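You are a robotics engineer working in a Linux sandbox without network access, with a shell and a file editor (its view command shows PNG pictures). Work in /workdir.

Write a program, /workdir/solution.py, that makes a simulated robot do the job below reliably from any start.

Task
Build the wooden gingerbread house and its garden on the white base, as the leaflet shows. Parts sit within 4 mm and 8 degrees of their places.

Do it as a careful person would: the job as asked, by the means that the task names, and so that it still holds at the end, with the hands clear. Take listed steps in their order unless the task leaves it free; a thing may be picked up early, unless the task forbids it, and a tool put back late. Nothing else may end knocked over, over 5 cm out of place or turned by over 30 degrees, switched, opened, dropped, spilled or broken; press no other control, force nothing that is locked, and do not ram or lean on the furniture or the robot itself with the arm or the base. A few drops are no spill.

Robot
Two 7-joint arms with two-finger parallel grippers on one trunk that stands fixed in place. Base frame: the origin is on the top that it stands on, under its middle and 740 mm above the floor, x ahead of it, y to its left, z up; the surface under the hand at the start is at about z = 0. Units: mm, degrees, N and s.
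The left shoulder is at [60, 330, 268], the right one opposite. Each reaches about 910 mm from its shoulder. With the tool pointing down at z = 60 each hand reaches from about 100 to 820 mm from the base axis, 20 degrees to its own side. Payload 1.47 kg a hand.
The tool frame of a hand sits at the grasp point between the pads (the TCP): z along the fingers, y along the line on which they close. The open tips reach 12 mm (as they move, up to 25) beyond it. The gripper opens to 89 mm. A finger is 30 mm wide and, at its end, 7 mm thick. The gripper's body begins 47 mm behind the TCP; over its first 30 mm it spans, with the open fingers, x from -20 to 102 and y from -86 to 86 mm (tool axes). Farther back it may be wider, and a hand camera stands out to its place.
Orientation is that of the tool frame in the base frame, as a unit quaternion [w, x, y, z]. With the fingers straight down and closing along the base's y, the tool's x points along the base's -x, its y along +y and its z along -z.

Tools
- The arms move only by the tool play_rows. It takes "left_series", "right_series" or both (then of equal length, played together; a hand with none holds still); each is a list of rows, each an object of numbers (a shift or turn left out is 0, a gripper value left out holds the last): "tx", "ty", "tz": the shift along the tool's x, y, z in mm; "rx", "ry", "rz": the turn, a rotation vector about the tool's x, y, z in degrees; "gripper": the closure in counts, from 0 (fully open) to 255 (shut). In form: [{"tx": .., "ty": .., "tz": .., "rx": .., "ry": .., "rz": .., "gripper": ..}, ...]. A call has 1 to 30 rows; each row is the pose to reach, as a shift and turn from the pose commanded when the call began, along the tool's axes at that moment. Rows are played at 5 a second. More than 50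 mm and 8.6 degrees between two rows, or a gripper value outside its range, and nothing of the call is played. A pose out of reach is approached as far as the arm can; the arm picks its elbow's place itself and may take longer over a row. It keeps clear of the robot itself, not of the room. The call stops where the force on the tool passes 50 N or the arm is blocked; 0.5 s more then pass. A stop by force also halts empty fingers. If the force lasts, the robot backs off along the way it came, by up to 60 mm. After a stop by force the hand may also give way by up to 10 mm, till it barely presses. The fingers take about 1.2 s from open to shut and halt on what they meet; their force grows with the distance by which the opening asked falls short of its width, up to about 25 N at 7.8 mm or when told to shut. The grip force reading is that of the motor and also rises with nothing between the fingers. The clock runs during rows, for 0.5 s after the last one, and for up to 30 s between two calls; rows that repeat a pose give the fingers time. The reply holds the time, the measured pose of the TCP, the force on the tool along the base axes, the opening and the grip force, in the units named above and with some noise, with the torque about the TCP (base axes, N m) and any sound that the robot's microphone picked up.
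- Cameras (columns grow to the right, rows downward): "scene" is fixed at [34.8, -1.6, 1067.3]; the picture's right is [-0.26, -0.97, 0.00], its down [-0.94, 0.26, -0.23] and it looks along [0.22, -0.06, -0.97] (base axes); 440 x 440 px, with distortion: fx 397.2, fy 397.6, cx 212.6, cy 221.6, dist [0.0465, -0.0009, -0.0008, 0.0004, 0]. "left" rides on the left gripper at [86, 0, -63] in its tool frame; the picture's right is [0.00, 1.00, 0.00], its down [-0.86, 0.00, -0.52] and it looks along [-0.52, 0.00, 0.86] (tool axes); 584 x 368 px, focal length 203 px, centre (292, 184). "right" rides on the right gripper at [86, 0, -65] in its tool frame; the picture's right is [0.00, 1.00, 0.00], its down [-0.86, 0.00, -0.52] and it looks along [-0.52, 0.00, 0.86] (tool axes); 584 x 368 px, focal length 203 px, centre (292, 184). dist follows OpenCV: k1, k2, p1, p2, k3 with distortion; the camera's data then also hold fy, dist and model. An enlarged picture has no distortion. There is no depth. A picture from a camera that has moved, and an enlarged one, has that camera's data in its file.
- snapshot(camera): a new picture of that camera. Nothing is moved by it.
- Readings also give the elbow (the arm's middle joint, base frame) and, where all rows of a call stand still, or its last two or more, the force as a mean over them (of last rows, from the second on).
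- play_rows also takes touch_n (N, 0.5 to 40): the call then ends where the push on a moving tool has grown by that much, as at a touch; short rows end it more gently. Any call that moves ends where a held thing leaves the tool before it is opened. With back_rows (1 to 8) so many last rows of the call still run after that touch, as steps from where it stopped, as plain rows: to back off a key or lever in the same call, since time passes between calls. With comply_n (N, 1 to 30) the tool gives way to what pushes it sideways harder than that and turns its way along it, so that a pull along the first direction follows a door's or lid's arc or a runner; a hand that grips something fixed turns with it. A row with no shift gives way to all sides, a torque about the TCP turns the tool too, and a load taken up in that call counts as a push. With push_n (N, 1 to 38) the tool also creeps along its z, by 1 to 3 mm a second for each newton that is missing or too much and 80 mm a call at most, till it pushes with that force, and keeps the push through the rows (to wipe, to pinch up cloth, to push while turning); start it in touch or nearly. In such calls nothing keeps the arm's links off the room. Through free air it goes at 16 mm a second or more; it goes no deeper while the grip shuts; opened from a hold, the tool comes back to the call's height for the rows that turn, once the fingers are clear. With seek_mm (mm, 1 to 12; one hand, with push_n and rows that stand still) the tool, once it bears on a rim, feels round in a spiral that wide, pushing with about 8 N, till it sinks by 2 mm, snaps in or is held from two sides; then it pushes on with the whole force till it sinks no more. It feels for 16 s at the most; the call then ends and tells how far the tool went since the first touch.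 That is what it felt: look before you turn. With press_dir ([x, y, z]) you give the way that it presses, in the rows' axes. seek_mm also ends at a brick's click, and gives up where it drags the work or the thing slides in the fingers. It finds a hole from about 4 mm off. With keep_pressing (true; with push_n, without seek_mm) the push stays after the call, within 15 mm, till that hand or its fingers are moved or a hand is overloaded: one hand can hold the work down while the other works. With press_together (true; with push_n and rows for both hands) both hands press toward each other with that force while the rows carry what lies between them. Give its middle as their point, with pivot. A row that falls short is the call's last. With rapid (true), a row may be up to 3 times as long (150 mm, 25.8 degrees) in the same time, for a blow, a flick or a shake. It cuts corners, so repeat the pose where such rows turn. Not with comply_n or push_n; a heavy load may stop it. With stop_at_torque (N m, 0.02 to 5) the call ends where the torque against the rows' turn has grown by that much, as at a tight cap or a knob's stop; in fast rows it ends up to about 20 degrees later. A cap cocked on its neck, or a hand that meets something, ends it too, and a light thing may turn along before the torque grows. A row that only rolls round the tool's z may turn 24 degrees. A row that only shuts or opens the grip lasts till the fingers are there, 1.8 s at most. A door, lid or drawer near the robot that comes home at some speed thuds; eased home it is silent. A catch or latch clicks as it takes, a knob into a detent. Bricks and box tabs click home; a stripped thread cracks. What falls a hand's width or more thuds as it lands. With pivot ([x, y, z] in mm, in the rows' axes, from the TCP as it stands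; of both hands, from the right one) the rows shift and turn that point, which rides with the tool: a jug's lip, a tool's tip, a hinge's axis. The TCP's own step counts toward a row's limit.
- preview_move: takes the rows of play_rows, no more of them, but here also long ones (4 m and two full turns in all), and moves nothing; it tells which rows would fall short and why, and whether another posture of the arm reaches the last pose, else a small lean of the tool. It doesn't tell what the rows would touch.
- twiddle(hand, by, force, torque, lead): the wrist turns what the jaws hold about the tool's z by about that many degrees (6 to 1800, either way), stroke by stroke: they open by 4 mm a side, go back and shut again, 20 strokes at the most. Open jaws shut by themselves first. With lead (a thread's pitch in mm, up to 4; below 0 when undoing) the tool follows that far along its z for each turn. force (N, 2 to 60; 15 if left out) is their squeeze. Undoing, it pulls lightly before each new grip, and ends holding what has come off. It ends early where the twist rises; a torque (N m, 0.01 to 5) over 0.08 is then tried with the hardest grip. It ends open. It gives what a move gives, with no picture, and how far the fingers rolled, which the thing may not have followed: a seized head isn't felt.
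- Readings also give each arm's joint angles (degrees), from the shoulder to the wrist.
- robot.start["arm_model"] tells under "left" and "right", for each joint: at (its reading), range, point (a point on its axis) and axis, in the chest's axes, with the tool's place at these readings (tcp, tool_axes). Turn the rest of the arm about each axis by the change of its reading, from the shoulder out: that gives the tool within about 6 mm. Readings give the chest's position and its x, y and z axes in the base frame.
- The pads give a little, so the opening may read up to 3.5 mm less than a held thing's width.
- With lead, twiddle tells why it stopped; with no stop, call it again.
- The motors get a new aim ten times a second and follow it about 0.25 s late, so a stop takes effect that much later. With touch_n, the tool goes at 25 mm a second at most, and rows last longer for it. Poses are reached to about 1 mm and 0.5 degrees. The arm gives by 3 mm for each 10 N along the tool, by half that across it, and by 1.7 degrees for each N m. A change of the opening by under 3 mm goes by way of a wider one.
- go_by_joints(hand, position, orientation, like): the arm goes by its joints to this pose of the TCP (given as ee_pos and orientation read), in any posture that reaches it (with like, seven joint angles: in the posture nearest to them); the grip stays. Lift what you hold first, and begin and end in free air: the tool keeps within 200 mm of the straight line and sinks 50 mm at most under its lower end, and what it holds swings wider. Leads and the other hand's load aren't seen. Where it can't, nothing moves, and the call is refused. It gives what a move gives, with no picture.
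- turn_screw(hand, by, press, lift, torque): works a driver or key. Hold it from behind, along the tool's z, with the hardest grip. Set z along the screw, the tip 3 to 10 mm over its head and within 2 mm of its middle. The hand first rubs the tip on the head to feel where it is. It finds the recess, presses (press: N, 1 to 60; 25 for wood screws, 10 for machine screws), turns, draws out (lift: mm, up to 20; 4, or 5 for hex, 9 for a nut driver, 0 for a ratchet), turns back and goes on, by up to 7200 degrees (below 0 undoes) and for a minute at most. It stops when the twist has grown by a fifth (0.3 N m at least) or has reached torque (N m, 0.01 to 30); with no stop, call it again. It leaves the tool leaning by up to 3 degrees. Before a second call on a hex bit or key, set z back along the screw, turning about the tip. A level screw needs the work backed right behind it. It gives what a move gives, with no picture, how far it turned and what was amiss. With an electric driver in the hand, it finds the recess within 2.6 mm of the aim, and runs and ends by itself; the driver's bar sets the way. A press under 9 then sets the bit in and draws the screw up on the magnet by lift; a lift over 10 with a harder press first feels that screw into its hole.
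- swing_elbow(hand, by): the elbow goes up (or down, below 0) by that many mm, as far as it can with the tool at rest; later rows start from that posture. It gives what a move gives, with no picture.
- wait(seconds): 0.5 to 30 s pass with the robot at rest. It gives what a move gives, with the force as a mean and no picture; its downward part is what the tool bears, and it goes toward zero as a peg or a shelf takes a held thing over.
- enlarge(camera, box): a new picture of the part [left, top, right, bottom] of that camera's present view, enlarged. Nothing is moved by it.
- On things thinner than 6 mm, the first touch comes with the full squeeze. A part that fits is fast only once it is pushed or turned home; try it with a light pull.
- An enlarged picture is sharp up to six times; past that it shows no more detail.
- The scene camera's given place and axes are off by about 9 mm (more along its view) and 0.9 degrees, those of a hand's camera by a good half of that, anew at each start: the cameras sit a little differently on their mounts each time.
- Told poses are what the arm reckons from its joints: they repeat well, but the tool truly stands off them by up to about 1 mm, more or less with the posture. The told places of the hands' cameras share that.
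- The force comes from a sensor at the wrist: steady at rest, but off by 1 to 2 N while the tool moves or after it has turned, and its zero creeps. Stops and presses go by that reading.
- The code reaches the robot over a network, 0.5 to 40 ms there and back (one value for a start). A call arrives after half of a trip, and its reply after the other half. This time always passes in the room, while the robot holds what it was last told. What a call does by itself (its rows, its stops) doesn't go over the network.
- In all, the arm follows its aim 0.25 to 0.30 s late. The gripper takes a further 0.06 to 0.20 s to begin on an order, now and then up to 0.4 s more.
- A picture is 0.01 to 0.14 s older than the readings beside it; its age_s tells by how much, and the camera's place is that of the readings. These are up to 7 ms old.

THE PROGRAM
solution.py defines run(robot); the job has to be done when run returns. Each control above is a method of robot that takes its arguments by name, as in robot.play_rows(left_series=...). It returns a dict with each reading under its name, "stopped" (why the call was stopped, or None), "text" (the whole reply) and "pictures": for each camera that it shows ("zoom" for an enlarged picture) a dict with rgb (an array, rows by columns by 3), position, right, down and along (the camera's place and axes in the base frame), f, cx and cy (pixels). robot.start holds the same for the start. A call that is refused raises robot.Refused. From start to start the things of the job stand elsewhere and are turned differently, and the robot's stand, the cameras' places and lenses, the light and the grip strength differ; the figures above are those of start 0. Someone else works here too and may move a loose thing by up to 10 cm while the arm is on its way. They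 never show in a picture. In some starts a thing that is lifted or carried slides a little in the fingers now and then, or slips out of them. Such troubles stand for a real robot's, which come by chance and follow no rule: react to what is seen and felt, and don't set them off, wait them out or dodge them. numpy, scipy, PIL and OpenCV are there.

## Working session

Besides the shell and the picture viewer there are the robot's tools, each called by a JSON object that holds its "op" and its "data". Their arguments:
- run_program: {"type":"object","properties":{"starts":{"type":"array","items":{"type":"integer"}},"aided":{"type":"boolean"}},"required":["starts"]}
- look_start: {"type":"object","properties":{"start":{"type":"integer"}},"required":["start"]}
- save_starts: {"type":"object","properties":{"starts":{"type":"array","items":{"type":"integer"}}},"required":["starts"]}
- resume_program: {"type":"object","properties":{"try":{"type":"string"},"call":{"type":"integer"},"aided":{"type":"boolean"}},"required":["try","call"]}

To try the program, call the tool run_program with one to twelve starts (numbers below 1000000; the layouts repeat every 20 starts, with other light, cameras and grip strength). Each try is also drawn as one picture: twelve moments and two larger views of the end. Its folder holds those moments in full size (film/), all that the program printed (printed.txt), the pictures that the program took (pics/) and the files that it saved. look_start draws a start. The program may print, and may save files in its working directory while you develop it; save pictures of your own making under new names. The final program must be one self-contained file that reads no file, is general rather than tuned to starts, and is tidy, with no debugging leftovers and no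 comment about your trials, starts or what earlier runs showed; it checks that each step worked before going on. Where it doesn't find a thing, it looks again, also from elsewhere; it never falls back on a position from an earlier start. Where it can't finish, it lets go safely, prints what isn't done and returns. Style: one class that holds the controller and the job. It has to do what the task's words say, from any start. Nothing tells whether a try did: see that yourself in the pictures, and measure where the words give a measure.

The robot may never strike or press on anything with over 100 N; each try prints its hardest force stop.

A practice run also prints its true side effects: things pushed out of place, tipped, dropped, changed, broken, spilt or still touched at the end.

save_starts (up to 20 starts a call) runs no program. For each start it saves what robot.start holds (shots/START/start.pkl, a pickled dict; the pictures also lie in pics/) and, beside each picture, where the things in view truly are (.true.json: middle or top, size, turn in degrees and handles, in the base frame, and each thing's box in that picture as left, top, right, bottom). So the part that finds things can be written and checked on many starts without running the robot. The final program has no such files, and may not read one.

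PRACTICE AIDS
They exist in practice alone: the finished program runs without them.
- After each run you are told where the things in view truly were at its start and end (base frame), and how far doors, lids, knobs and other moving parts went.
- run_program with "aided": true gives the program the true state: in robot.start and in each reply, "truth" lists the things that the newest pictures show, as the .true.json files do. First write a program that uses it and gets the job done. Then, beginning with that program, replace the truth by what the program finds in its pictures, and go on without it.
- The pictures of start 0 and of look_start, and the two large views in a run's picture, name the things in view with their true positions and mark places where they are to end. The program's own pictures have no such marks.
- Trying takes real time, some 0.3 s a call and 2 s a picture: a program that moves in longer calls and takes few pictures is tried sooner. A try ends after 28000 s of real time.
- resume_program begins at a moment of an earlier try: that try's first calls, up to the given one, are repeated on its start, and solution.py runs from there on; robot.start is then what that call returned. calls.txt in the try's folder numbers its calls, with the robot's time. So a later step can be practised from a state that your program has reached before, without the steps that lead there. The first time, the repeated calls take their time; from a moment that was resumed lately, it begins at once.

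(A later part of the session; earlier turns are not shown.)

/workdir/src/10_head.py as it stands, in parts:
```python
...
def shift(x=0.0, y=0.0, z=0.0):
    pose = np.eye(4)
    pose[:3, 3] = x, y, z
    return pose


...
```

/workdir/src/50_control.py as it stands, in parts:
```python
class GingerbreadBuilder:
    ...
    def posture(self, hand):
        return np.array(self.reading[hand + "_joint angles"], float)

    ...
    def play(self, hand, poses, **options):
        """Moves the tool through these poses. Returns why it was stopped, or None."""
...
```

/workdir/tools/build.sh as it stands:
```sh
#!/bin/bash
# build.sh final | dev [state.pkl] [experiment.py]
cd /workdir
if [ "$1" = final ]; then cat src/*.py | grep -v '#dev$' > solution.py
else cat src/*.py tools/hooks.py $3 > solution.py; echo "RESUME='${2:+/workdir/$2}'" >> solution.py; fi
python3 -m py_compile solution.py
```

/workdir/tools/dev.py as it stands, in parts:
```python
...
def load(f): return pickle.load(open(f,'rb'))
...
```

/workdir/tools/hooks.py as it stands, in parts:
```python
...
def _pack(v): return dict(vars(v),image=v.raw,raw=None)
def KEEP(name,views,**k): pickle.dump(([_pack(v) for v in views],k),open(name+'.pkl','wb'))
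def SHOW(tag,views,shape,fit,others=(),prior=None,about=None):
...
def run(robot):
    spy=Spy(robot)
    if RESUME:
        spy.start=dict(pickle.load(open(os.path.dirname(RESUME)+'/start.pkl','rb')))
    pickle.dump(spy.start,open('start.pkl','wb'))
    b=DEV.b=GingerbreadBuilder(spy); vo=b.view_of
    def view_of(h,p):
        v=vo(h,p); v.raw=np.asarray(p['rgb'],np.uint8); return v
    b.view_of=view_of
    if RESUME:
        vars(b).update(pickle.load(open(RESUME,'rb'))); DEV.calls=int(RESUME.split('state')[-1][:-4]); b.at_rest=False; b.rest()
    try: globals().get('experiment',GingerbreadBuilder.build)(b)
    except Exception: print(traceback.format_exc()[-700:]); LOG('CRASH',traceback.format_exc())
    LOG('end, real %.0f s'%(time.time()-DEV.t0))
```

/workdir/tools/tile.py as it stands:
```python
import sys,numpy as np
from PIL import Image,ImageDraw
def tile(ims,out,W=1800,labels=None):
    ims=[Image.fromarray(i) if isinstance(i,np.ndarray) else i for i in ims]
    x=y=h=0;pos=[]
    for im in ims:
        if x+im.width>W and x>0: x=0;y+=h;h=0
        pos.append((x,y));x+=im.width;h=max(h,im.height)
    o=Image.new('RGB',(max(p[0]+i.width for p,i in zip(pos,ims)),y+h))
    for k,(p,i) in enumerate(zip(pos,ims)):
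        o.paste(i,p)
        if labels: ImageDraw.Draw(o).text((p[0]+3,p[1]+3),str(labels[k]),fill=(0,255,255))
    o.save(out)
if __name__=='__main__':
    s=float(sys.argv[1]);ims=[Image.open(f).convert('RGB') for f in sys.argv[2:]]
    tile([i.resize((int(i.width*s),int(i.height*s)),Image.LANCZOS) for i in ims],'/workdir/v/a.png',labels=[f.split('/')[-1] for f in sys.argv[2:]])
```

{"op": "run_program", "data": {"starts": [11,3]}}

```text
start 11: the program ran to its end; ended at 16 s after 17 calls; force stops 0; side effects: none; picture: runs/011_start11/film.png
truly, at the start (base frame, mm): snow base middle [328.0, 39.0, 11.0], turned -91.0 degrees; side wall middle [330.0, 368.0, 54.0], turned -90.0 degrees; side wall middle [262.0, 367.0, 54.0], turned -90.0 degrees; gable wall middle [466.0, 369.0, 72.0], turned -90.0 degrees; gable wall middle [398.0, 368.0, 72.0], turned -90.0 degrees; roof panel middle [285.0, -192.0, 33.0], turned -90.0 degrees; roof panel middle [425.0, -192.0, 33.0], turned -90.0 degrees; icing ridge middle [411.0, -334.0, 29.0], turned -2.0 degrees; chimney middle [488.0, -314.0, 26.0], turned -173.0 degrees; toy door middle [263.0, 230.0, 42.0], turned -90.0 degrees; tree base middle [399.0, 231.0, 43.0], turned -90.0 degrees; tree top middle [467.0, 232.0, 51.0], turned -90.0 degrees; cookie figure middle [331.0, 231.0, 50.0], turned -90.0 degrees; candy post middle [207.0, -288.0, 30.0], turned -172.0 degrees; candy post middle [191.0, -121.0, 30.0], turned 19.0 degrees; gingerbread house leaflet middle [621.0, 16.0, 133.0], turned -89.0 degrees
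truly, at the end (base frame, mm): snow base middle [328.0, 39.0, 11.0], turned -91.0 degrees; side wall middle [330.0, 368.0, 54.0], turned -90.0 degrees; side wall middle [262.0, 367.0, 54.0], turned -90.0 degrees; gable wall middle [466.0, 369.0, 72.0], turned -90.0 degrees; gable wall middle [398.0, 368.0, 72.0], turned -90.0 degrees; roof panel middle [285.0, -192.0, 33.0], turned -90.0 degrees; roof panel middle [425.0, -192.0, 33.0], turned -90.0 degrees; icing ridge middle [411.0, -334.0, 29.0], turned -2.0 degrees; chimney middle [488.0, -314.0, 26.0], turned -173.0 degrees; toy door middle [263.0, 230.0, 42.0], turned -90.0 degrees; tree base middle [399.0, 231.0, 43.0], turned -90.0 degrees; tree top middle [467.0, 232.0, 51.0], turned -90.0 degrees; cookie figure middle [331.0, 231.0, 50.0], turned -90.0 degrees; candy post middle [207.0, -288.0, 30.0], turned -172.0 degrees; candy post middle [191.0, -121.0, 30.0], turned 19.0 degrees; gingerbread house leaflet middle [621.0, 16.0, 133.0], turned -89.0 degrees
  ~~~~^^^^^^^^^^^^^^^^^^^^^^^^^^^^
  File "solution.py", line 1174, in SHOW
    KEEP('f%03d'%DEV.n,views,tag=tag,name=name,shape=None if isinstance(shape,str) else sh,pose=fit.pose,prior=prior,about=about,doubt=fit.doubt,tool=dict(b.tool),
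    ~~~~^^^^^^^^^^^^^^^^^^^^^^^^^^^^^^^^^^^^^^^^^^^^^^^^^^^^^^^^^^^^^^^^^^^^^^^^^^^^^^^^^^^^^^^^^^^^^^^^^^^^^^^^^^^^^^^^^^^^^^^^^^^^^^^^^^^^^^^^^^^^^^^^^^^^^^^^^^^
         things=[(t.kind,t.pose) for t in b.standing()]+[(p.kind,b.tool[h]@p.in_hand) for h,p in b.held.items() if p])
         ^^^^^^^^^^^^^^^^^^^^^^^^^^^^^^^^^^^^^^^^^^^^^^^^^^^^^^^^^^^^^^^^^^^^^^^^^^^^^^^^^^^^^^^^^^^^^^^^^^^^^^^^^^^^^
TypeError: KEEP() got multiple values for argument 'name'

start 3: the program ran to its end; ended at 15 s after 17 calls; force stops 0; side effects: none; picture: runs/011_start3/film.png
truly, at the start (base frame, mm): snow base middle [333.0, 22.0, 11.0], turned -89.0 degrees; side wall middle [332.0, 370.0, 54.0], turned -89.0 degrees; side wall middle [264.0, 369.0, 54.0], turned -89.0 degrees; gable wall middle [468.0, 371.0, 72.0], turned -89.0 degrees; gable wall middle [400.0, 370.0, 72.0], turned -89.0 degrees; roof panel middle [156.0, -181.0, 13.0], turned 9.0 degrees; roof panel middle [425.0, -192.0, 33.0], turned -90.0 degrees; icing ridge middle [322.0, -369.0, 29.0], turned 9.0 degrees; chimney middle [425.0, -313.0, 26.0], turned 143.0 degrees; toy door middle [266.0, 232.0, 42.0], turned -89.0 degrees; tree base middle [402.0, 233.0, 43.0], turned -89.0 degrees; tree top middle [470.0, 234.0, 51.0], turned -89.0 degrees; cookie figure middle [334.0, 233.0, 50.0], turned -89.0 degrees; candy post middle [524.0, -240.0, 30.0], turned -24.0 degrees; candy post middle [465.0, -269.0, 40.0], turned -22.0 degrees; gingerbread house leaflet middle [630.0, 30.0, 133.0], turned -90.0 degrees
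truly, at the end (base frame, mm): snow base middle [333.0, 22.0, 11.0], turned -89.0 degrees; side wall middle [332.0, 370.0, 54.0], turned -89.0 degrees; side wall middle [264.0, 369.0, 54.0], turned -89.0 degrees; gable wall middle [468.0, 371.0, 72.0], turned -89.0 degrees; gable wall middle [400.0, 370.0, 72.0], turned -89.0 degrees; roof panel middle [156.0, -181.0, 13.0], turned 9.0 degrees; roof panel middle [425.0, -192.0, 33.0], turned -90.0 degrees; toy door middle [266.0, 232.0, 42.0], turned -89.0 degrees; tree base middle [402.0, 233.0, 43.0], turned -89.0 degrees; tree top middle [470.0, 234.0, 51.0], turned -89.0 degrees; cookie figure middle [334.0, 233.0, 50.0], turned -89.0 degrees; wall board middle [367.0, 318.0, 11.0], turned -89.0 degrees; gingerbread house leaflet middle [630.0, 30.0, 133.0], turned -90.0 degrees; roof board middle [355.0, -260.0, 11.0], turned -90.0 degrees
  ~~~~^^^^^^^^^^^^^^^^^^^^^^^^^^^^
  File "solution.py", line 1174, in SHOW
    KEEP('f%03d'%DEV.n,views,tag=tag,name=name,shape=None if isinstance(shape,str) else sh,pose=fit.pose,prior=prior,about=about,doubt=fit.doubt,tool=dict(b.tool),
    ~~~~^^^^^^^^^^^^^^^^^^^^^^^^^^^^^^^^^^^^^^^^^^^^^^^^^^^^^^^^^^^^^^^^^^^^^^^^^^^^^^^^^^^^^^^^^^^^^^^^^^^^^^^^^^^^^^^^^^^^^^^^^^^^^^^^^^^^^^^^^^^^^^^^^^^^^^^^^^^
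         things=[(t.kind,t.pose) for t in b.standing()]+[(p.kind,b.tool[h]@p.in_hand) for h,p in b.held.items() if p])
         ^^^^^^^^^^^^^^^^^^^^^^^^^^^^^^^^^^^^^^^^^^^^^^^^^^^^^^^^^^^^^^^^^^^^^^^^^^^^^^^^^^^^^^^^^^^^^^^^^^^^^^^^^^^^^
TypeError: KEEP() got multiple values for argument 'name'
```

```bash
cd /workdir && sed -i 's/def KEEP(name,views,\*\*k)/def KEEP(name,views,\/,**k)/; s/print(traceback.format_exc()\[-700:\])/print(traceback.format_exc()[-200:])/' tools/hooks.py && tools/build.sh dev
```

```text
(no output)
```

{"op": "run_program", "data": {"starts": [11]}}

```text
start 11: the program ran to its end; ended at 206 s after 166 calls; force stops 0; side effects: house side is still touched; picture: runs/012_start11/film.png
truly, at the start (base frame, mm): snow base middle [328.0, 39.0, 11.0], turned -91.0 degrees; side wall middle [330.0, 368.0, 54.0], turned -90.0 degrees; side wall middle [262.0, 367.0, 54.0], turned -90.0 degrees; gable wall middle [466.0, 369.0, 72.0], turned -90.0 degrees; gable wall middle [398.0, 368.0, 72.0], turned -90.0 degrees; roof panel middle [285.0, -192.0, 33.0], turned -90.0 degrees; roof panel middle [425.0, -192.0, 33.0], turned -90.0 degrees; icing ridge middle [411.0, -334.0, 29.0], turned -2.0 degrees; chimney middle [488.0, -314.0, 26.0], turned -173.0 degrees; toy door middle [263.0, 230.0, 42.0], turned -90.0 degrees; tree base middle [399.0, 231.0, 43.0], turned -90.0 degrees; tree top middle [467.0, 232.0, 51.0], turned -90.0 degrees; cookie figure middle [331.0, 231.0, 50.0], turned -90.0 degrees; candy post middle [207.0, -288.0, 30.0], turned -172.0 degrees; candy post middle [191.0, -121.0, 30.0], turned 19.0 degrees; gingerbread house leaflet middle [621.0, 16.0, 133.0], turned -89.0 degrees
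truly, at the end (base frame, mm): snow base middle [328.0, 39.0, 11.0], turned -91.0 degrees; side wall middle [330.0, 368.0, 54.0], turned -90.0 degrees; side wall middle [352.0, 33.0, 70.0], turned 179.0 degrees; gable wall middle [466.0, 369.0, 72.0], turned -90.0 degrees; gable wall middle [398.0, 368.0, 72.0], turned -90.0 degrees; roof panel middle [285.0, -192.0, 33.0], turned -90.0 degrees; roof panel middle [425.0, -192.0, 33.0], turned -90.0 degrees; icing ridge middle [411.0, -334.0, 29.0], turned -2.0 degrees; chimney middle [488.0, -314.0, 26.0], turned -173.0 degrees; toy door middle [263.0, 230.0, 42.0], turned -90.0 degrees; tree base middle [399.0, 231.0, 43.0], turned -90.0 degrees; tree top middle [467.0, 232.0, 51.0], turned -90.0 degrees; cookie figure middle [331.0, 231.0, 50.0], turned -90.0 degrees; candy post middle [207.0, -288.0, 30.0], turned -172.0 degrees; candy post middle [191.0, -121.0, 30.0], turned 19.0 degrees; gingerbread house leaflet middle [621.0, 16.0, 133.0], turned -89.0 degrees
se @ twin)
    ~~~~~~~~~^^^^^^^^^^^^^^^^^^^^^^^^^^^^^^^^^^^
  File "solution.py", line 1119, in seat
    raise RuntimeError(f"the {part.kind} doesn't go in")
RuntimeError: the side wall doesn't go in
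```

```bash
cd /workdir && cut -c1-170 runs/012_start11/log.txt | head -90
```

```text
17 16s #1 cal base 0.77(0.77 0.98) n541 
20 21s #2 cal base 0.79(0.79 0.97) n533 
23 24s #3 cal base 0.76(0.76 0.98) n575 
26 28s #4 cal base 0.84(0.84 0.98) n530 
26 28s cal right 4 [-2.74 1.86 -10.27 -0.22 -0.12 -0.04 -4.19 1.59 0.07] 2.57
44 44s #5 cal base 0.73(0.73 0.98) n563 
47 48s #6 cal base 0.73(0.73 0.97) n541 
50 52s #7 cal base 0.67(0.67 0.97) n531 
53 56s #8 cal base 0.67(0.67 0.96) n574 
53 56s cal left 4 [-4.55 -1.25 2.61 -0.19 -0.35 -0.14 -2.12 0.98 -0.39] 1.33
53 56s roof panel 0.66 [424.04 -192.53 18.04]
53 56s roof panel 0.60 [284.28 -192.74 18.43]
53 56s ridge 0.52 [409.32 -336.43 6.66]
53 56s candy post 0.49 [188.32 -119.97 -3.55]
53 56s candy post 0.32 [205.75 -289.29 -0.54]
53 56s chimney 0.59 [486.35 -314.16 7.43]
53 56s save step
53 56s ===== side wall left 27.56 [0.00 0.00 87.38 180.00 0.00 0.00]
57 90s #9 look side wall 0.69(0.69 0.91) n190 [1.39 2.63 -0.03 0.14 -0.03 -0.04]
61 94s #10 look side wall 0.68(0.68 0.91) n255 [-1.13 -0.21 -0.58 -0.66 -0.11 0.11]
65 100s grasp [0.09 -0.07 -0.24 0.03 -0.14 -0.01] F[-0.1, 0.0, -0.2] M[-0.01, 0.01, 0.0] w8.2
69 104s #11 held side wall 0.68(0.70 0.77) n201 [0.02 0.48 -0.23 0.27 0.43 0.38]
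76 110s #12 site site 0.73(0.73 0.94) n777 [0.20 -0.77 -0.66 0.16 -0.04 -0.01]
76 110s #13 held side wall 0.67(0.74 0.68) n201 [-0.58 1.47 -0.27 -0.45 -0.66 -0.02]
76 110s save hover
78 113s bring [0.00 0.00 0.00 0.00 0.00 0.00] [0.33 -0.25 -0.03 -0.13 0.05 -0.18]
80 115s bring [-0.33 0.25 0.03 0.00 0.00 0.00] [0.33 -0.25 -0.03 -0.13 0.05 -0.18]
82 116s bring [-0.66 0.50 0.06 0.00 0.00 0.00] [-0.87 -0.23 0.07 -0.13 0.05 -0.18]
84 118s bring [0.22 0.73 -0.02 0.00 0.00 0.00] [0.24 0.75 0.27 -0.13 0.05 -0.30]
85 121s peck 0 0 True [1.12 -1.21 10.83 -0.25 -0.05 0.30] F[1.0, -0.5, 0.4] M[0.0, 0.01, 0.02] w8.2
88 124s bring [0.00 0.00 0.00 0.00 0.00 0.00] [0.02 -0.12 -0.23 -0.13 0.05 -0.18]
90 126s bring [-0.02 0.12 0.23 0.00 0.00 0.00] [0.02 -0.12 -0.23 -0.13 0.05 -0.18]
92 128s bring [-0.04 0.25 0.46 0.00 0.00 0.00] [0.02 -0.12 -0.23 -0.13 0.05 -0.18]
94 129s bring [-0.06 0.37 0.69 0.00 0.00 0.00] [0.02 -0.12 -0.23 -0.13 0.05 -0.30]
95 131s peck 0 1 True [0.30 0.05 12.03 -0.13 -0.05 0.30] F[0.0, -0.1, 0.1] M[-0.01, -0.01, 0.01] w8.2
98 134s bring [0.00 0.00 0.00 0.00 0.00 0.00] [0.53 -0.57 0.37 -0.13 0.05 -0.30]
100 136s bring [-0.53 0.57 -0.37 0.00 0.00 0.00] [-0.36 0.44 -0.33 -0.13 0.05 -0.30]
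102 137s bring [-0.18 0.13 -0.04 0.00 0.00 0.00] [0.64 0.33 -0.13 -0.13 0.05 -0.30]
104 139s bring [-0.82 -0.20 0.08 0.00 0.00 0.00] [-0.37 -0.56 0.17 -0.13 0.05 -0.30]
105 142s peck 0 -1 True [0.01 -0.56 11.63 -0.13 -0.05 0.30] F[0.6, 0.0, -0.1] M[-0.04, -0.09, 0.01] w8.2
108 144s bring [0.00 0.00 0.00 0.00 0.00 0.00] [0.61 -0.16 -0.23 -0.13 0.05 -0.18]
110 146s bring [-0.61 0.16 0.23 0.00 0.00 0.00] [-0.49 -0.25 -0.13 -0.13 0.05 -0.30]
112 148s bring [-0.12 0.41 0.35 0.00 0.00 0.00] [0.22 0.35 0.17 -0.13 0.05 -0.30]
114 150s bring [-0.33 0.06 0.18 0.00 0.00 0.00] [0.22 0.35 0.17 -0.13 0.05 -0.30]
115 153s peck 1 0 True [1.11 -1.01 10.73 -0.25 -0.05 0.18] F[0.2, -0.8, 0.1] M[-0.07, -0.06, -0.01] w8.2
118 155s bring [0.00 0.00 0.00 0.00 0.00 0.00] [0.65 0.06 -0.13 -0.13 0.05 -0.18]
120 157s bring [-0.65 -0.06 0.13 0.00 0.00 0.00] [-0.25 0.07 -0.33 -0.13 0.05 -0.30]
122 159s bring [-0.40 -0.12 0.46 0.00 0.00 0.00] [-0.25 0.07 -0.33 -0.13 0.05 -0.30]
124 161s bring [-0.16 -0.19 0.79 0.00 0.00 0.00] [-0.25 0.07 -0.33 -0.13 0.05 -0.30]
125 163s peck -1 0 True [-0.21 0.34 12.13 -0.13 -0.05 0.30] F[-0.4, 0.1, 0.3] M[-0.03, -0.06, 0.0] w8.2
128 166s bring [0.00 0.00 0.00 0.00 0.00 0.00] [0.20 -0.33 0.07 -0.13 0.05 -0.18]
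130 167s bring [-0.20 0.33 -0.07 0.00 0.00 0.00] [0.20 -0.33 0.07 -0.13 0.05 -0.30]
132 169s bring [-0.40 0.67 -0.15 0.00 0.00 0.00] [0.11 0.77 -0.33 -0.13 0.05 -0.18]
134 171s bring [-0.51 -0.10 0.18 0.00 0.00 0.00] [-0.10 -0.13 0.27 -0.13 0.05 -0.18]
135 173s peck 1 1 True [0.49 0.45 11.83 -0.13 -0.05 0.18] F[-0.2, -0.2, 0.4] M[0.03, -0.01, 0.0] w8.2
138 176s bring [0.00 0.00 0.00 0.00 0.00 0.00] [0.33 -0.62 -0.23 -0.13 0.05 -0.18]
140 178s bring [-0.33 0.62 0.23 0.00 0.00 0.00] [-0.25 0.29 0.07 -0.13 0.05 -0.18]
142 180s bring [-0.08 0.33 0.16 0.00 0.00 0.00] [-0.35 0.29 0.07 -0.13 0.05 -0.18]
144 181s bring [0.27 0.04 0.09 0.00 0.00 0.00] [0.65 0.38 0.27 -0.13 0.05 -0.18]
145 184s peck -1 1 True [0.51 -0.60 11.13 -0.36 -0.05 0.18] F[0.2, -0.9, 0.0] M[-0.11, -0.05, -0.02] w8.2
148 187s bring [0.00 0.00 0.00 0.00 0.00 0.00] [0.55 -0.66 -0.53 -0.13 0.05 -0.18]
150 189s bring [-0.55 0.66 0.53 0.00 0.00 0.00] [-0.53 0.55 0.07 -0.13 0.05 -0.30]
152 190s bring [-0.02 0.11 0.46 0.00 0.00 0.00] [0.75 -0.87 0.07 -0.13 0.05 -0.18]
154 192s bring [-0.76 0.98 0.39 0.00 0.00 0.00] [-0.44 0.35 0.27 -0.13 0.05 -0.18]
155 194s peck -1 -1 True [-0.65 -1.37 11.93 -0.13 0.06 0.30] F[-0.2, 0.3, 0.3] M[-0.04, -0.01, -0.01] w8.2
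158 197s bring [0.00 0.00 0.00 0.00 0.00 0.00] [0.01 -0.57 0.07 -0.13 0.05 -0.30]
160 199s bring [-0.01 0.57 -0.07 0.00 0.00 0.00] [0.23 0.53 0.27 -0.13 0.05 -0.18]
162 201s bring [-0.24 0.04 -0.35 0.00 0.00 0.00] [0.11 -0.47 -0.73 -0.13 0.05 -0.18]
164 202s bring [-0.35 0.52 0.38 0.00 0.00 0.00] [0.03 0.53 0.37 -0.13 0.05 -0.18]
165 205s peck 1 -1 True [1.19 -1.14 10.83 -0.13 -0.16 0.30] F[1.0, -0.4, -1.0] M[0.01, -0.12, 0.01] w8.2
166 206s CRASH Traceback (most recent call last):
  File "solution.py", line 1200, in run
    try: globals().get('experiment',GingerbreadBuilder.build)(b)
         ~~~~~~~~~~~~~~~~~~~~~~~~~~~~~~~~~~~~~~~~~~~~~~~~~~~~^^^
  File "solution.py", line 1153, in build
    self.place(plan, goal)
    ~~~~~~~~~~^^^^^^^^^^^^
  File "solution.py", line 1134, in place
    self.seat(hand, part, self.base.pose @ twin)
    ~~~~~~~~~^^^^^^^^^^^^^^^^^^^^^^^^^^^^^^^^^^^
  File "solution.py", line 1119, in seat
    raise RuntimeError(f"the {part.kind} doesn't go in")
RuntimeError: the side wall doesn't go in

166 206s end, real 307 s
```

```bash
cd /workdir && sed -n '74,79p' runs/012_start11/calls.txt | cut -c1-150; cat > /tmp/e.py <<'E'
def experiment(b):
    h='left'; P=shift(z=10)@b.aim[h]; R=[]
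    for ax in range(3):
        for d in list(np.arange(0,2.5,.15))+list(np.arange(2.4,-.1,-.15)):
            b.play(h,[shift(*np.eye(3)[ax]*d)@P])
            R.append((ax,b.aim[h][:3,3].copy(),b.tool[h][:3,3].copy(),b.posture(h)))
    pickle.dump(R,open('R.pkl','wb'))
E
tools/build.sh dev runs/012_start11/state76.pkl /tmp/e.py
```

```text
74 110.4 s wait
75 110.4 s enlarge
76 110.5 s enlarge
77 111.8 s play_rows
78 112.8 s wait
79 113.6 s play_rows
```

{"op": "resume_program", "data": {"try": "012_start11", "call": 76}}

```text
start 11: the program ran to its end; ended at 191 s after 103 calls; force stops 0; side effects: house side is still touched; picture: runs/013_start11/film.png
truly, at the start (base frame, mm): snow base middle [328.0, 39.0, 11.0], turned -91.0 degrees; side wall middle [330.0, 368.0, 54.0], turned -90.0 degrees; side wall middle [262.0, 367.0, 54.0], turned -90.0 degrees; gable wall middle [466.0, 369.0, 72.0], turned -90.0 degrees; gable wall middle [398.0, 368.0, 72.0], turned -90.0 degrees; roof panel middle [285.0, -192.0, 33.0], turned -90.0 degrees; roof panel middle [425.0, -192.0, 33.0], turned -90.0 degrees; icing ridge middle [411.0, -334.0, 29.0], turned -2.0 degrees; chimney middle [488.0, -314.0, 26.0], turned -173.0 degrees; toy door middle [263.0, 230.0, 42.0], turned -90.0 degrees; tree base middle [399.0, 231.0, 43.0], turned -90.0 degrees; tree top middle [467.0, 232.0, 51.0], turned -90.0 degrees; cookie figure middle [331.0, 231.0, 50.0], turned -90.0 degrees; candy post middle [207.0, -288.0, 30.0], turned -172.0 degrees; candy post middle [191.0, -121.0, 30.0], turned 19.0 degrees; gingerbread house leaflet middle [621.0, 16.0, 133.0], turned -89.0 degrees
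truly, at the end (base frame, mm): snow base middle [328.0, 39.0, 11.0], turned -91.0 degrees; side wall middle [330.0, 368.0, 54.0], turned -90.0 degrees; side wall middle [351.0, 33.0, 92.0], turned 179.0 degrees; gable wall middle [466.0, 369.0, 72.0], turned -90.0 degrees; gable wall middle [398.0, 368.0, 72.0], turned -90.0 degrees; roof panel middle [285.0, -192.0, 33.0], turned -90.0 degrees; roof panel middle [425.0, -192.0, 33.0], turned -90.0 degrees; icing ridge middle [411.0, -334.0, 29.0], turned -2.0 degrees; chimney middle [488.0, -314.0, 26.0], turned -173.0 degrees; toy door middle [263.0, 230.0, 42.0], turned -90.0 degrees; tree base middle [399.0, 231.0, 43.0], turned -90.0 degrees; tree top middle [467.0, 232.0, 51.0], turned -90.0 degrees; cookie figure middle [331.0, 231.0, 50.0], turned -90.0 degrees; candy post middle [207.0, -288.0, 30.0], turned -172.0 degrees; candy post middle [191.0, -121.0, 30.0], turned 19.0 degrees; gingerbread house leaflet middle [621.0, 16.0, 133.0], turned -89.0 degrees
```

```bash
cd /workdir && cat > /tmp/b.py <<'E'
exec(open('/workdir/tools/dev.py').read())
R=load('runs/013_start11/R.pkl')
for ax in range(3):
    r=[x for x in R if x[0]==ax]
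    print('aim',' '.join('%.2f'%(x[1][ax]%10) for x in r))
    for k in range(3): print('got',k,' '.join('%.1f '%(x[2][k]%10) for x in r))
E
python3 /tmp/b.py
```

```text
aim 3.32 3.47 3.62 3.77 3.92 4.07 4.22 4.37 4.52 4.67 4.82 4.97 5.12 5.27 5.42 5.57 5.72 5.72 5.57 5.42 5.27 5.12 4.97 4.82 4.67 4.52 4.37 4.22 4.07 3.92 3.77 3.62 3.47 3.32
got 0 3.3  3.3  3.3  3.2  3.2  3.3  4.6  4.5  4.5  4.5  4.5  4.5  4.5  4.5  4.5  4.5  4.5  4.5  4.5  4.5  4.5  4.5  4.5  4.5  4.5  4.5  4.5  4.5  4.5  4.5  4.5  4.5  3.2  3.3 
got 1 2.5  2.5  2.6  2.5  2.5  2.6  2.4  2.4  2.4  2.4  2.4  2.4  2.4  2.4  2.4  2.4  2.4  2.4  2.4  2.4  2.4  2.4  2.4  2.4  2.4  2.4  2.4  2.4  2.4  2.4  2.4  2.4  2.5  2.6 
got 2 4.1  3.9  4.0  3.9  4.0  4.0  3.7  3.7  3.7  3.7  3.7  3.7  3.7  3.7  3.7  3.7  3.7  3.7  3.7  3.7  3.7  3.7  3.7  3.7  3.7  3.7  3.7  3.7  3.7  3.7  3.7  3.7  4.5  4.4 
aim 2.20 2.35 2.50 2.65 2.80 2.95 3.10 3.25 3.40 3.55 3.70 3.85 4.00 4.15 4.30 4.45 4.60 4.60 4.45 4.30 4.15 4.00 3.85 3.70 3.55 3.40 3.25 3.10 2.95 2.80 2.65 2.50 2.35 2.20
got 0 3.3  3.3  3.3  3.3  3.3  3.3  3.3  3.3  3.3  3.4  3.4  3.4  3.4  3.4  3.4  3.4  3.4  3.4  3.4  3.4  3.4  3.4  3.4  3.4  3.4  3.4  3.3  3.3  3.3  3.3  3.3  3.3  3.3  3.3 
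got 1 2.6  2.6  2.6  2.6  2.6  2.6  2.6  2.6  2.6  3.5  3.5  3.5  3.5  3.5  3.5  3.5  3.5  3.5  3.5  3.5  3.5  3.5  3.5  3.5  3.5  3.5  2.5  2.6  2.6  2.6  2.6  2.6  2.6  2.6 
got 2 4.5  4.5  4.5  4.5  4.5  4.5  4.5  4.5  4.5  4.3  4.4  4.4  4.4  4.4  4.4  4.4  4.4  4.4  4.4  4.4  4.4  4.4  4.4  4.4  4.4  4.4  4.1  4.2  4.2  4.2  4.2  4.2  4.2  4.2 
aim 3.94 4.09 4.24 4.39 4.54 4.69 4.84 4.99 5.14 5.29 5.44 5.59 5.74 5.89 6.04 6.19 6.34 6.34 6.19 6.04 5.89 5.74 5.59 5.44 5.29 5.14 4.99 4.84 4.69 4.54 4.39 4.24 4.09 3.94
got 0 3.3  3.3  3.3  3.3  3.3  3.3  3.3  3.6  3.6  3.6  3.6  3.6  3.6  3.6  3.6  3.4  3.4  3.4  3.4  3.4  3.4  3.4  3.4  3.4  3.6  3.6  3.6  3.6  3.6  3.6  3.6  3.6  3.6  3.6 
got 1 2.6  2.6  2.6  2.6  2.6  2.6  2.6  2.6  2.6  2.6  2.6  2.6  2.6  2.6  2.6  2.5  2.5  2.5  2.5  2.5  2.5  2.5  2.5  2.5  2.7  2.7  2.7  2.7  2.7  2.7  2.7  2.7  2.7  2.7 
got 2 4.2  4.2  4.2  4.2  4.2  4.2  4.2  5.0  4.9  4.9  4.9  4.9  4.9  4.9  4.9  5.7  5.6  5.6  5.6  5.6  5.6  5.6  5.6  5.6  4.3  4.5  4.5  4.5  4.5  4.5  4.5  4.5  4.5  4.5 
```

```bash
cd /workdir && ls -la . src tools runs && wc -l src/*
```

```text
.:
total 116
drwxr-xr-x 11 agent agent  4096 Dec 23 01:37 .
drwxr-xr-x 22 root  root   4096 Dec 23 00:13 ..
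drwxr-xr-x  2 agent agent  4096 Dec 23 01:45 __pycache__
drwxr-xr-x  2 agent agent  4096 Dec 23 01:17 data
drwxr-xr-x  2 agent agent  4096 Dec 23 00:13 pics
drwxr-xr-x 32 agent agent  4096 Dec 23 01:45 runs
drwxr-xr-x 22 agent agent  4096 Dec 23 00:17 shots
-rw-r--r--  1 agent agent 68142 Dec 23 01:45 solution.py
drwxr-xr-x  2 agent agent  4096 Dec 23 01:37 src
drwxr-xr-x  3 agent agent  4096 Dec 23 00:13 start0
drwxr-xr-x  2 agent agent  4096 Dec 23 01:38 tools
drwxr-xr-x  2 agent agent  4096 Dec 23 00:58 v

runs:
total 128
drwxr-xr-x 32 agent agent 4096 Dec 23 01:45 .
drwxr-xr-x 11 agent agent 4096 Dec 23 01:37 ..
drwxr-xr-x  3 agent agent 4096 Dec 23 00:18 002_start0
drwxr-xr-x  4 agent agent 4096 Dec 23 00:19 003_start0
drwxr-xr-x  4 agent agent 4096 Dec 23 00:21 004_start0
drwxr-xr-x  4 agent agent 4096 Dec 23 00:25 005_start3
drwxr-xr-x  4 agent agent 4096 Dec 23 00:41 006_start3
drwxr-xr-x  4 agent agent 4096 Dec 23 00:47 007_start9
drwxr-xr-x  4 agent agent 4096 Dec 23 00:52 008_start14
drwxr-xr-x  4 agent agent 4096 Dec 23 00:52 008_start2
drwxr-xr-x  4 agent agent 4096 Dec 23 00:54 009_start0
drwxr-xr-x  4 agent agent 4096 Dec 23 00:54 009_start1
drwxr-xr-x  4 agent agent 4096 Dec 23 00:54 009_start3
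drwxr-xr-x  4 agent agent 4096 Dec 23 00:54 009_start4
drwxr-xr-x  4 agent agent 4096 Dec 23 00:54 009_start5
drwxr-xr-x  4 agent agent 4096 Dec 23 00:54 009_start6
drwxr-xr-x  4 agent agent 4096 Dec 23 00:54 009_start7
drwxr-xr-x  4 agent agent 4096 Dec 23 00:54 009_start8
drwxr-xr-x  4 agent agent 4096 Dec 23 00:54 009_start9
drwxr-xr-x  4 agent agent 4096 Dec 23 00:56 010_start10
drwxr-xr-x  4 agent agent 4096 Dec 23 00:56 010_start11
drwxr-xr-x  4 agent agent 4096 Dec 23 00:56 010_start12
drwxr-xr-x  4 agent agent 4096 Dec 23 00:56 010_start13
drwxr-xr-x  4 agent agent 4096 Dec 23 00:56 010_start15
drwxr-xr-x  4 agent agent 4096 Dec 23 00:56 010_start16
drwxr-xr-x  4 agent agent 4096 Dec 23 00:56 010_start17
drwxr-xr-x  4 agent agent 4096 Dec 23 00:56 010_start18
drwxr-xr-x  4 agent agent 4096 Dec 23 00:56 010_start19
drwxr-xr-x  4 agent agent 4096 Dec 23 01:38 011_start11
drwxr-xr-x  4 agent agent 4096 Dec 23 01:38 011_start3
drwxr-xr-x  4 agent agent 4096 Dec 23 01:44 012_start11
drwxr-xr-x  4 agent agent 4096 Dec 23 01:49 013_start11

src:
total 92
drwxr-xr-x  2 agent agent  4096 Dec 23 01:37 .
drwxr-xr-x 11 agent agent  4096 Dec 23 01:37 ..
-rw-r--r--  1 agent agent  1999 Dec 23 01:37 10_head.py
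-rw-r--r--  1 agent agent 12775 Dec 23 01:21 20_shapes.py
-rw-r--r--  1 agent agent 13904 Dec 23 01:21 30_vision.py
-rw-r--r--  1 agent agent  7771 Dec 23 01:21 40_arm.py
-rw-r--r--  1 agent agent   374 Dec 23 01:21 45_seats.py
-rw-r--r--  1 agent agent 11653 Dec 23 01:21 50_control.py
-rw-r--r--  1 agent agent  6756 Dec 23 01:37 60_find.py
-rw-r--r--  1 agent agent  2689 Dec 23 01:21 70_plan.py
-rw-r--r--  1 agent agent  7028 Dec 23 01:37 80_job.py
-rw-r--r--  1 agent agent    54 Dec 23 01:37 90_run.py

tools:
total 56
drwxr-xr-x  2 agent agent 4096 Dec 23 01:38 .
drwxr-xr-x 11 agent agent 4096 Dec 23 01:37 ..
-rwxr-xr-x  1 agent agent  284 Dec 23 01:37 build.sh
-rw-r--r--  1 agent agent 1489 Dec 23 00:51 collect.py
-rw-r--r--  1 agent agent 3809 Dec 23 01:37 dev.py
-rw-r--r--  1 agent agent 2758 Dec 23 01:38 hooks.py
-rw-r--r--  1 agent agent 3635 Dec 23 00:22 mini.py
-rw-r--r--  1 agent agent  444 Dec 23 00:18 mont.py
-rwxr-xr-x  1 agent agent  311 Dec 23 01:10 par.sh
-rw-r--r--  1 agent agent 1337 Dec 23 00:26 rect.py
-rw-r--r--  1 agent agent  331 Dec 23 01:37 show.py
-rw-r--r--  1 agent agent 1380 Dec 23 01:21 t_find.py
-rw-r--r--  1 agent agent 1083 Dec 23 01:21 t_plan.py
-rw-r--r--  1 agent agent  810 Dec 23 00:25 tile.py
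   76 src/10_head.py
  225 src/20_shapes.py
  236 src/30_vision.py
  127 src/40_arm.py
    6 src/45_seats.py
  199 src/50_control.py
  115 src/60_find.py
   47 src/70_plan.py
  124 src/80_job.py
    2 src/90_run.py
 1157 total
```

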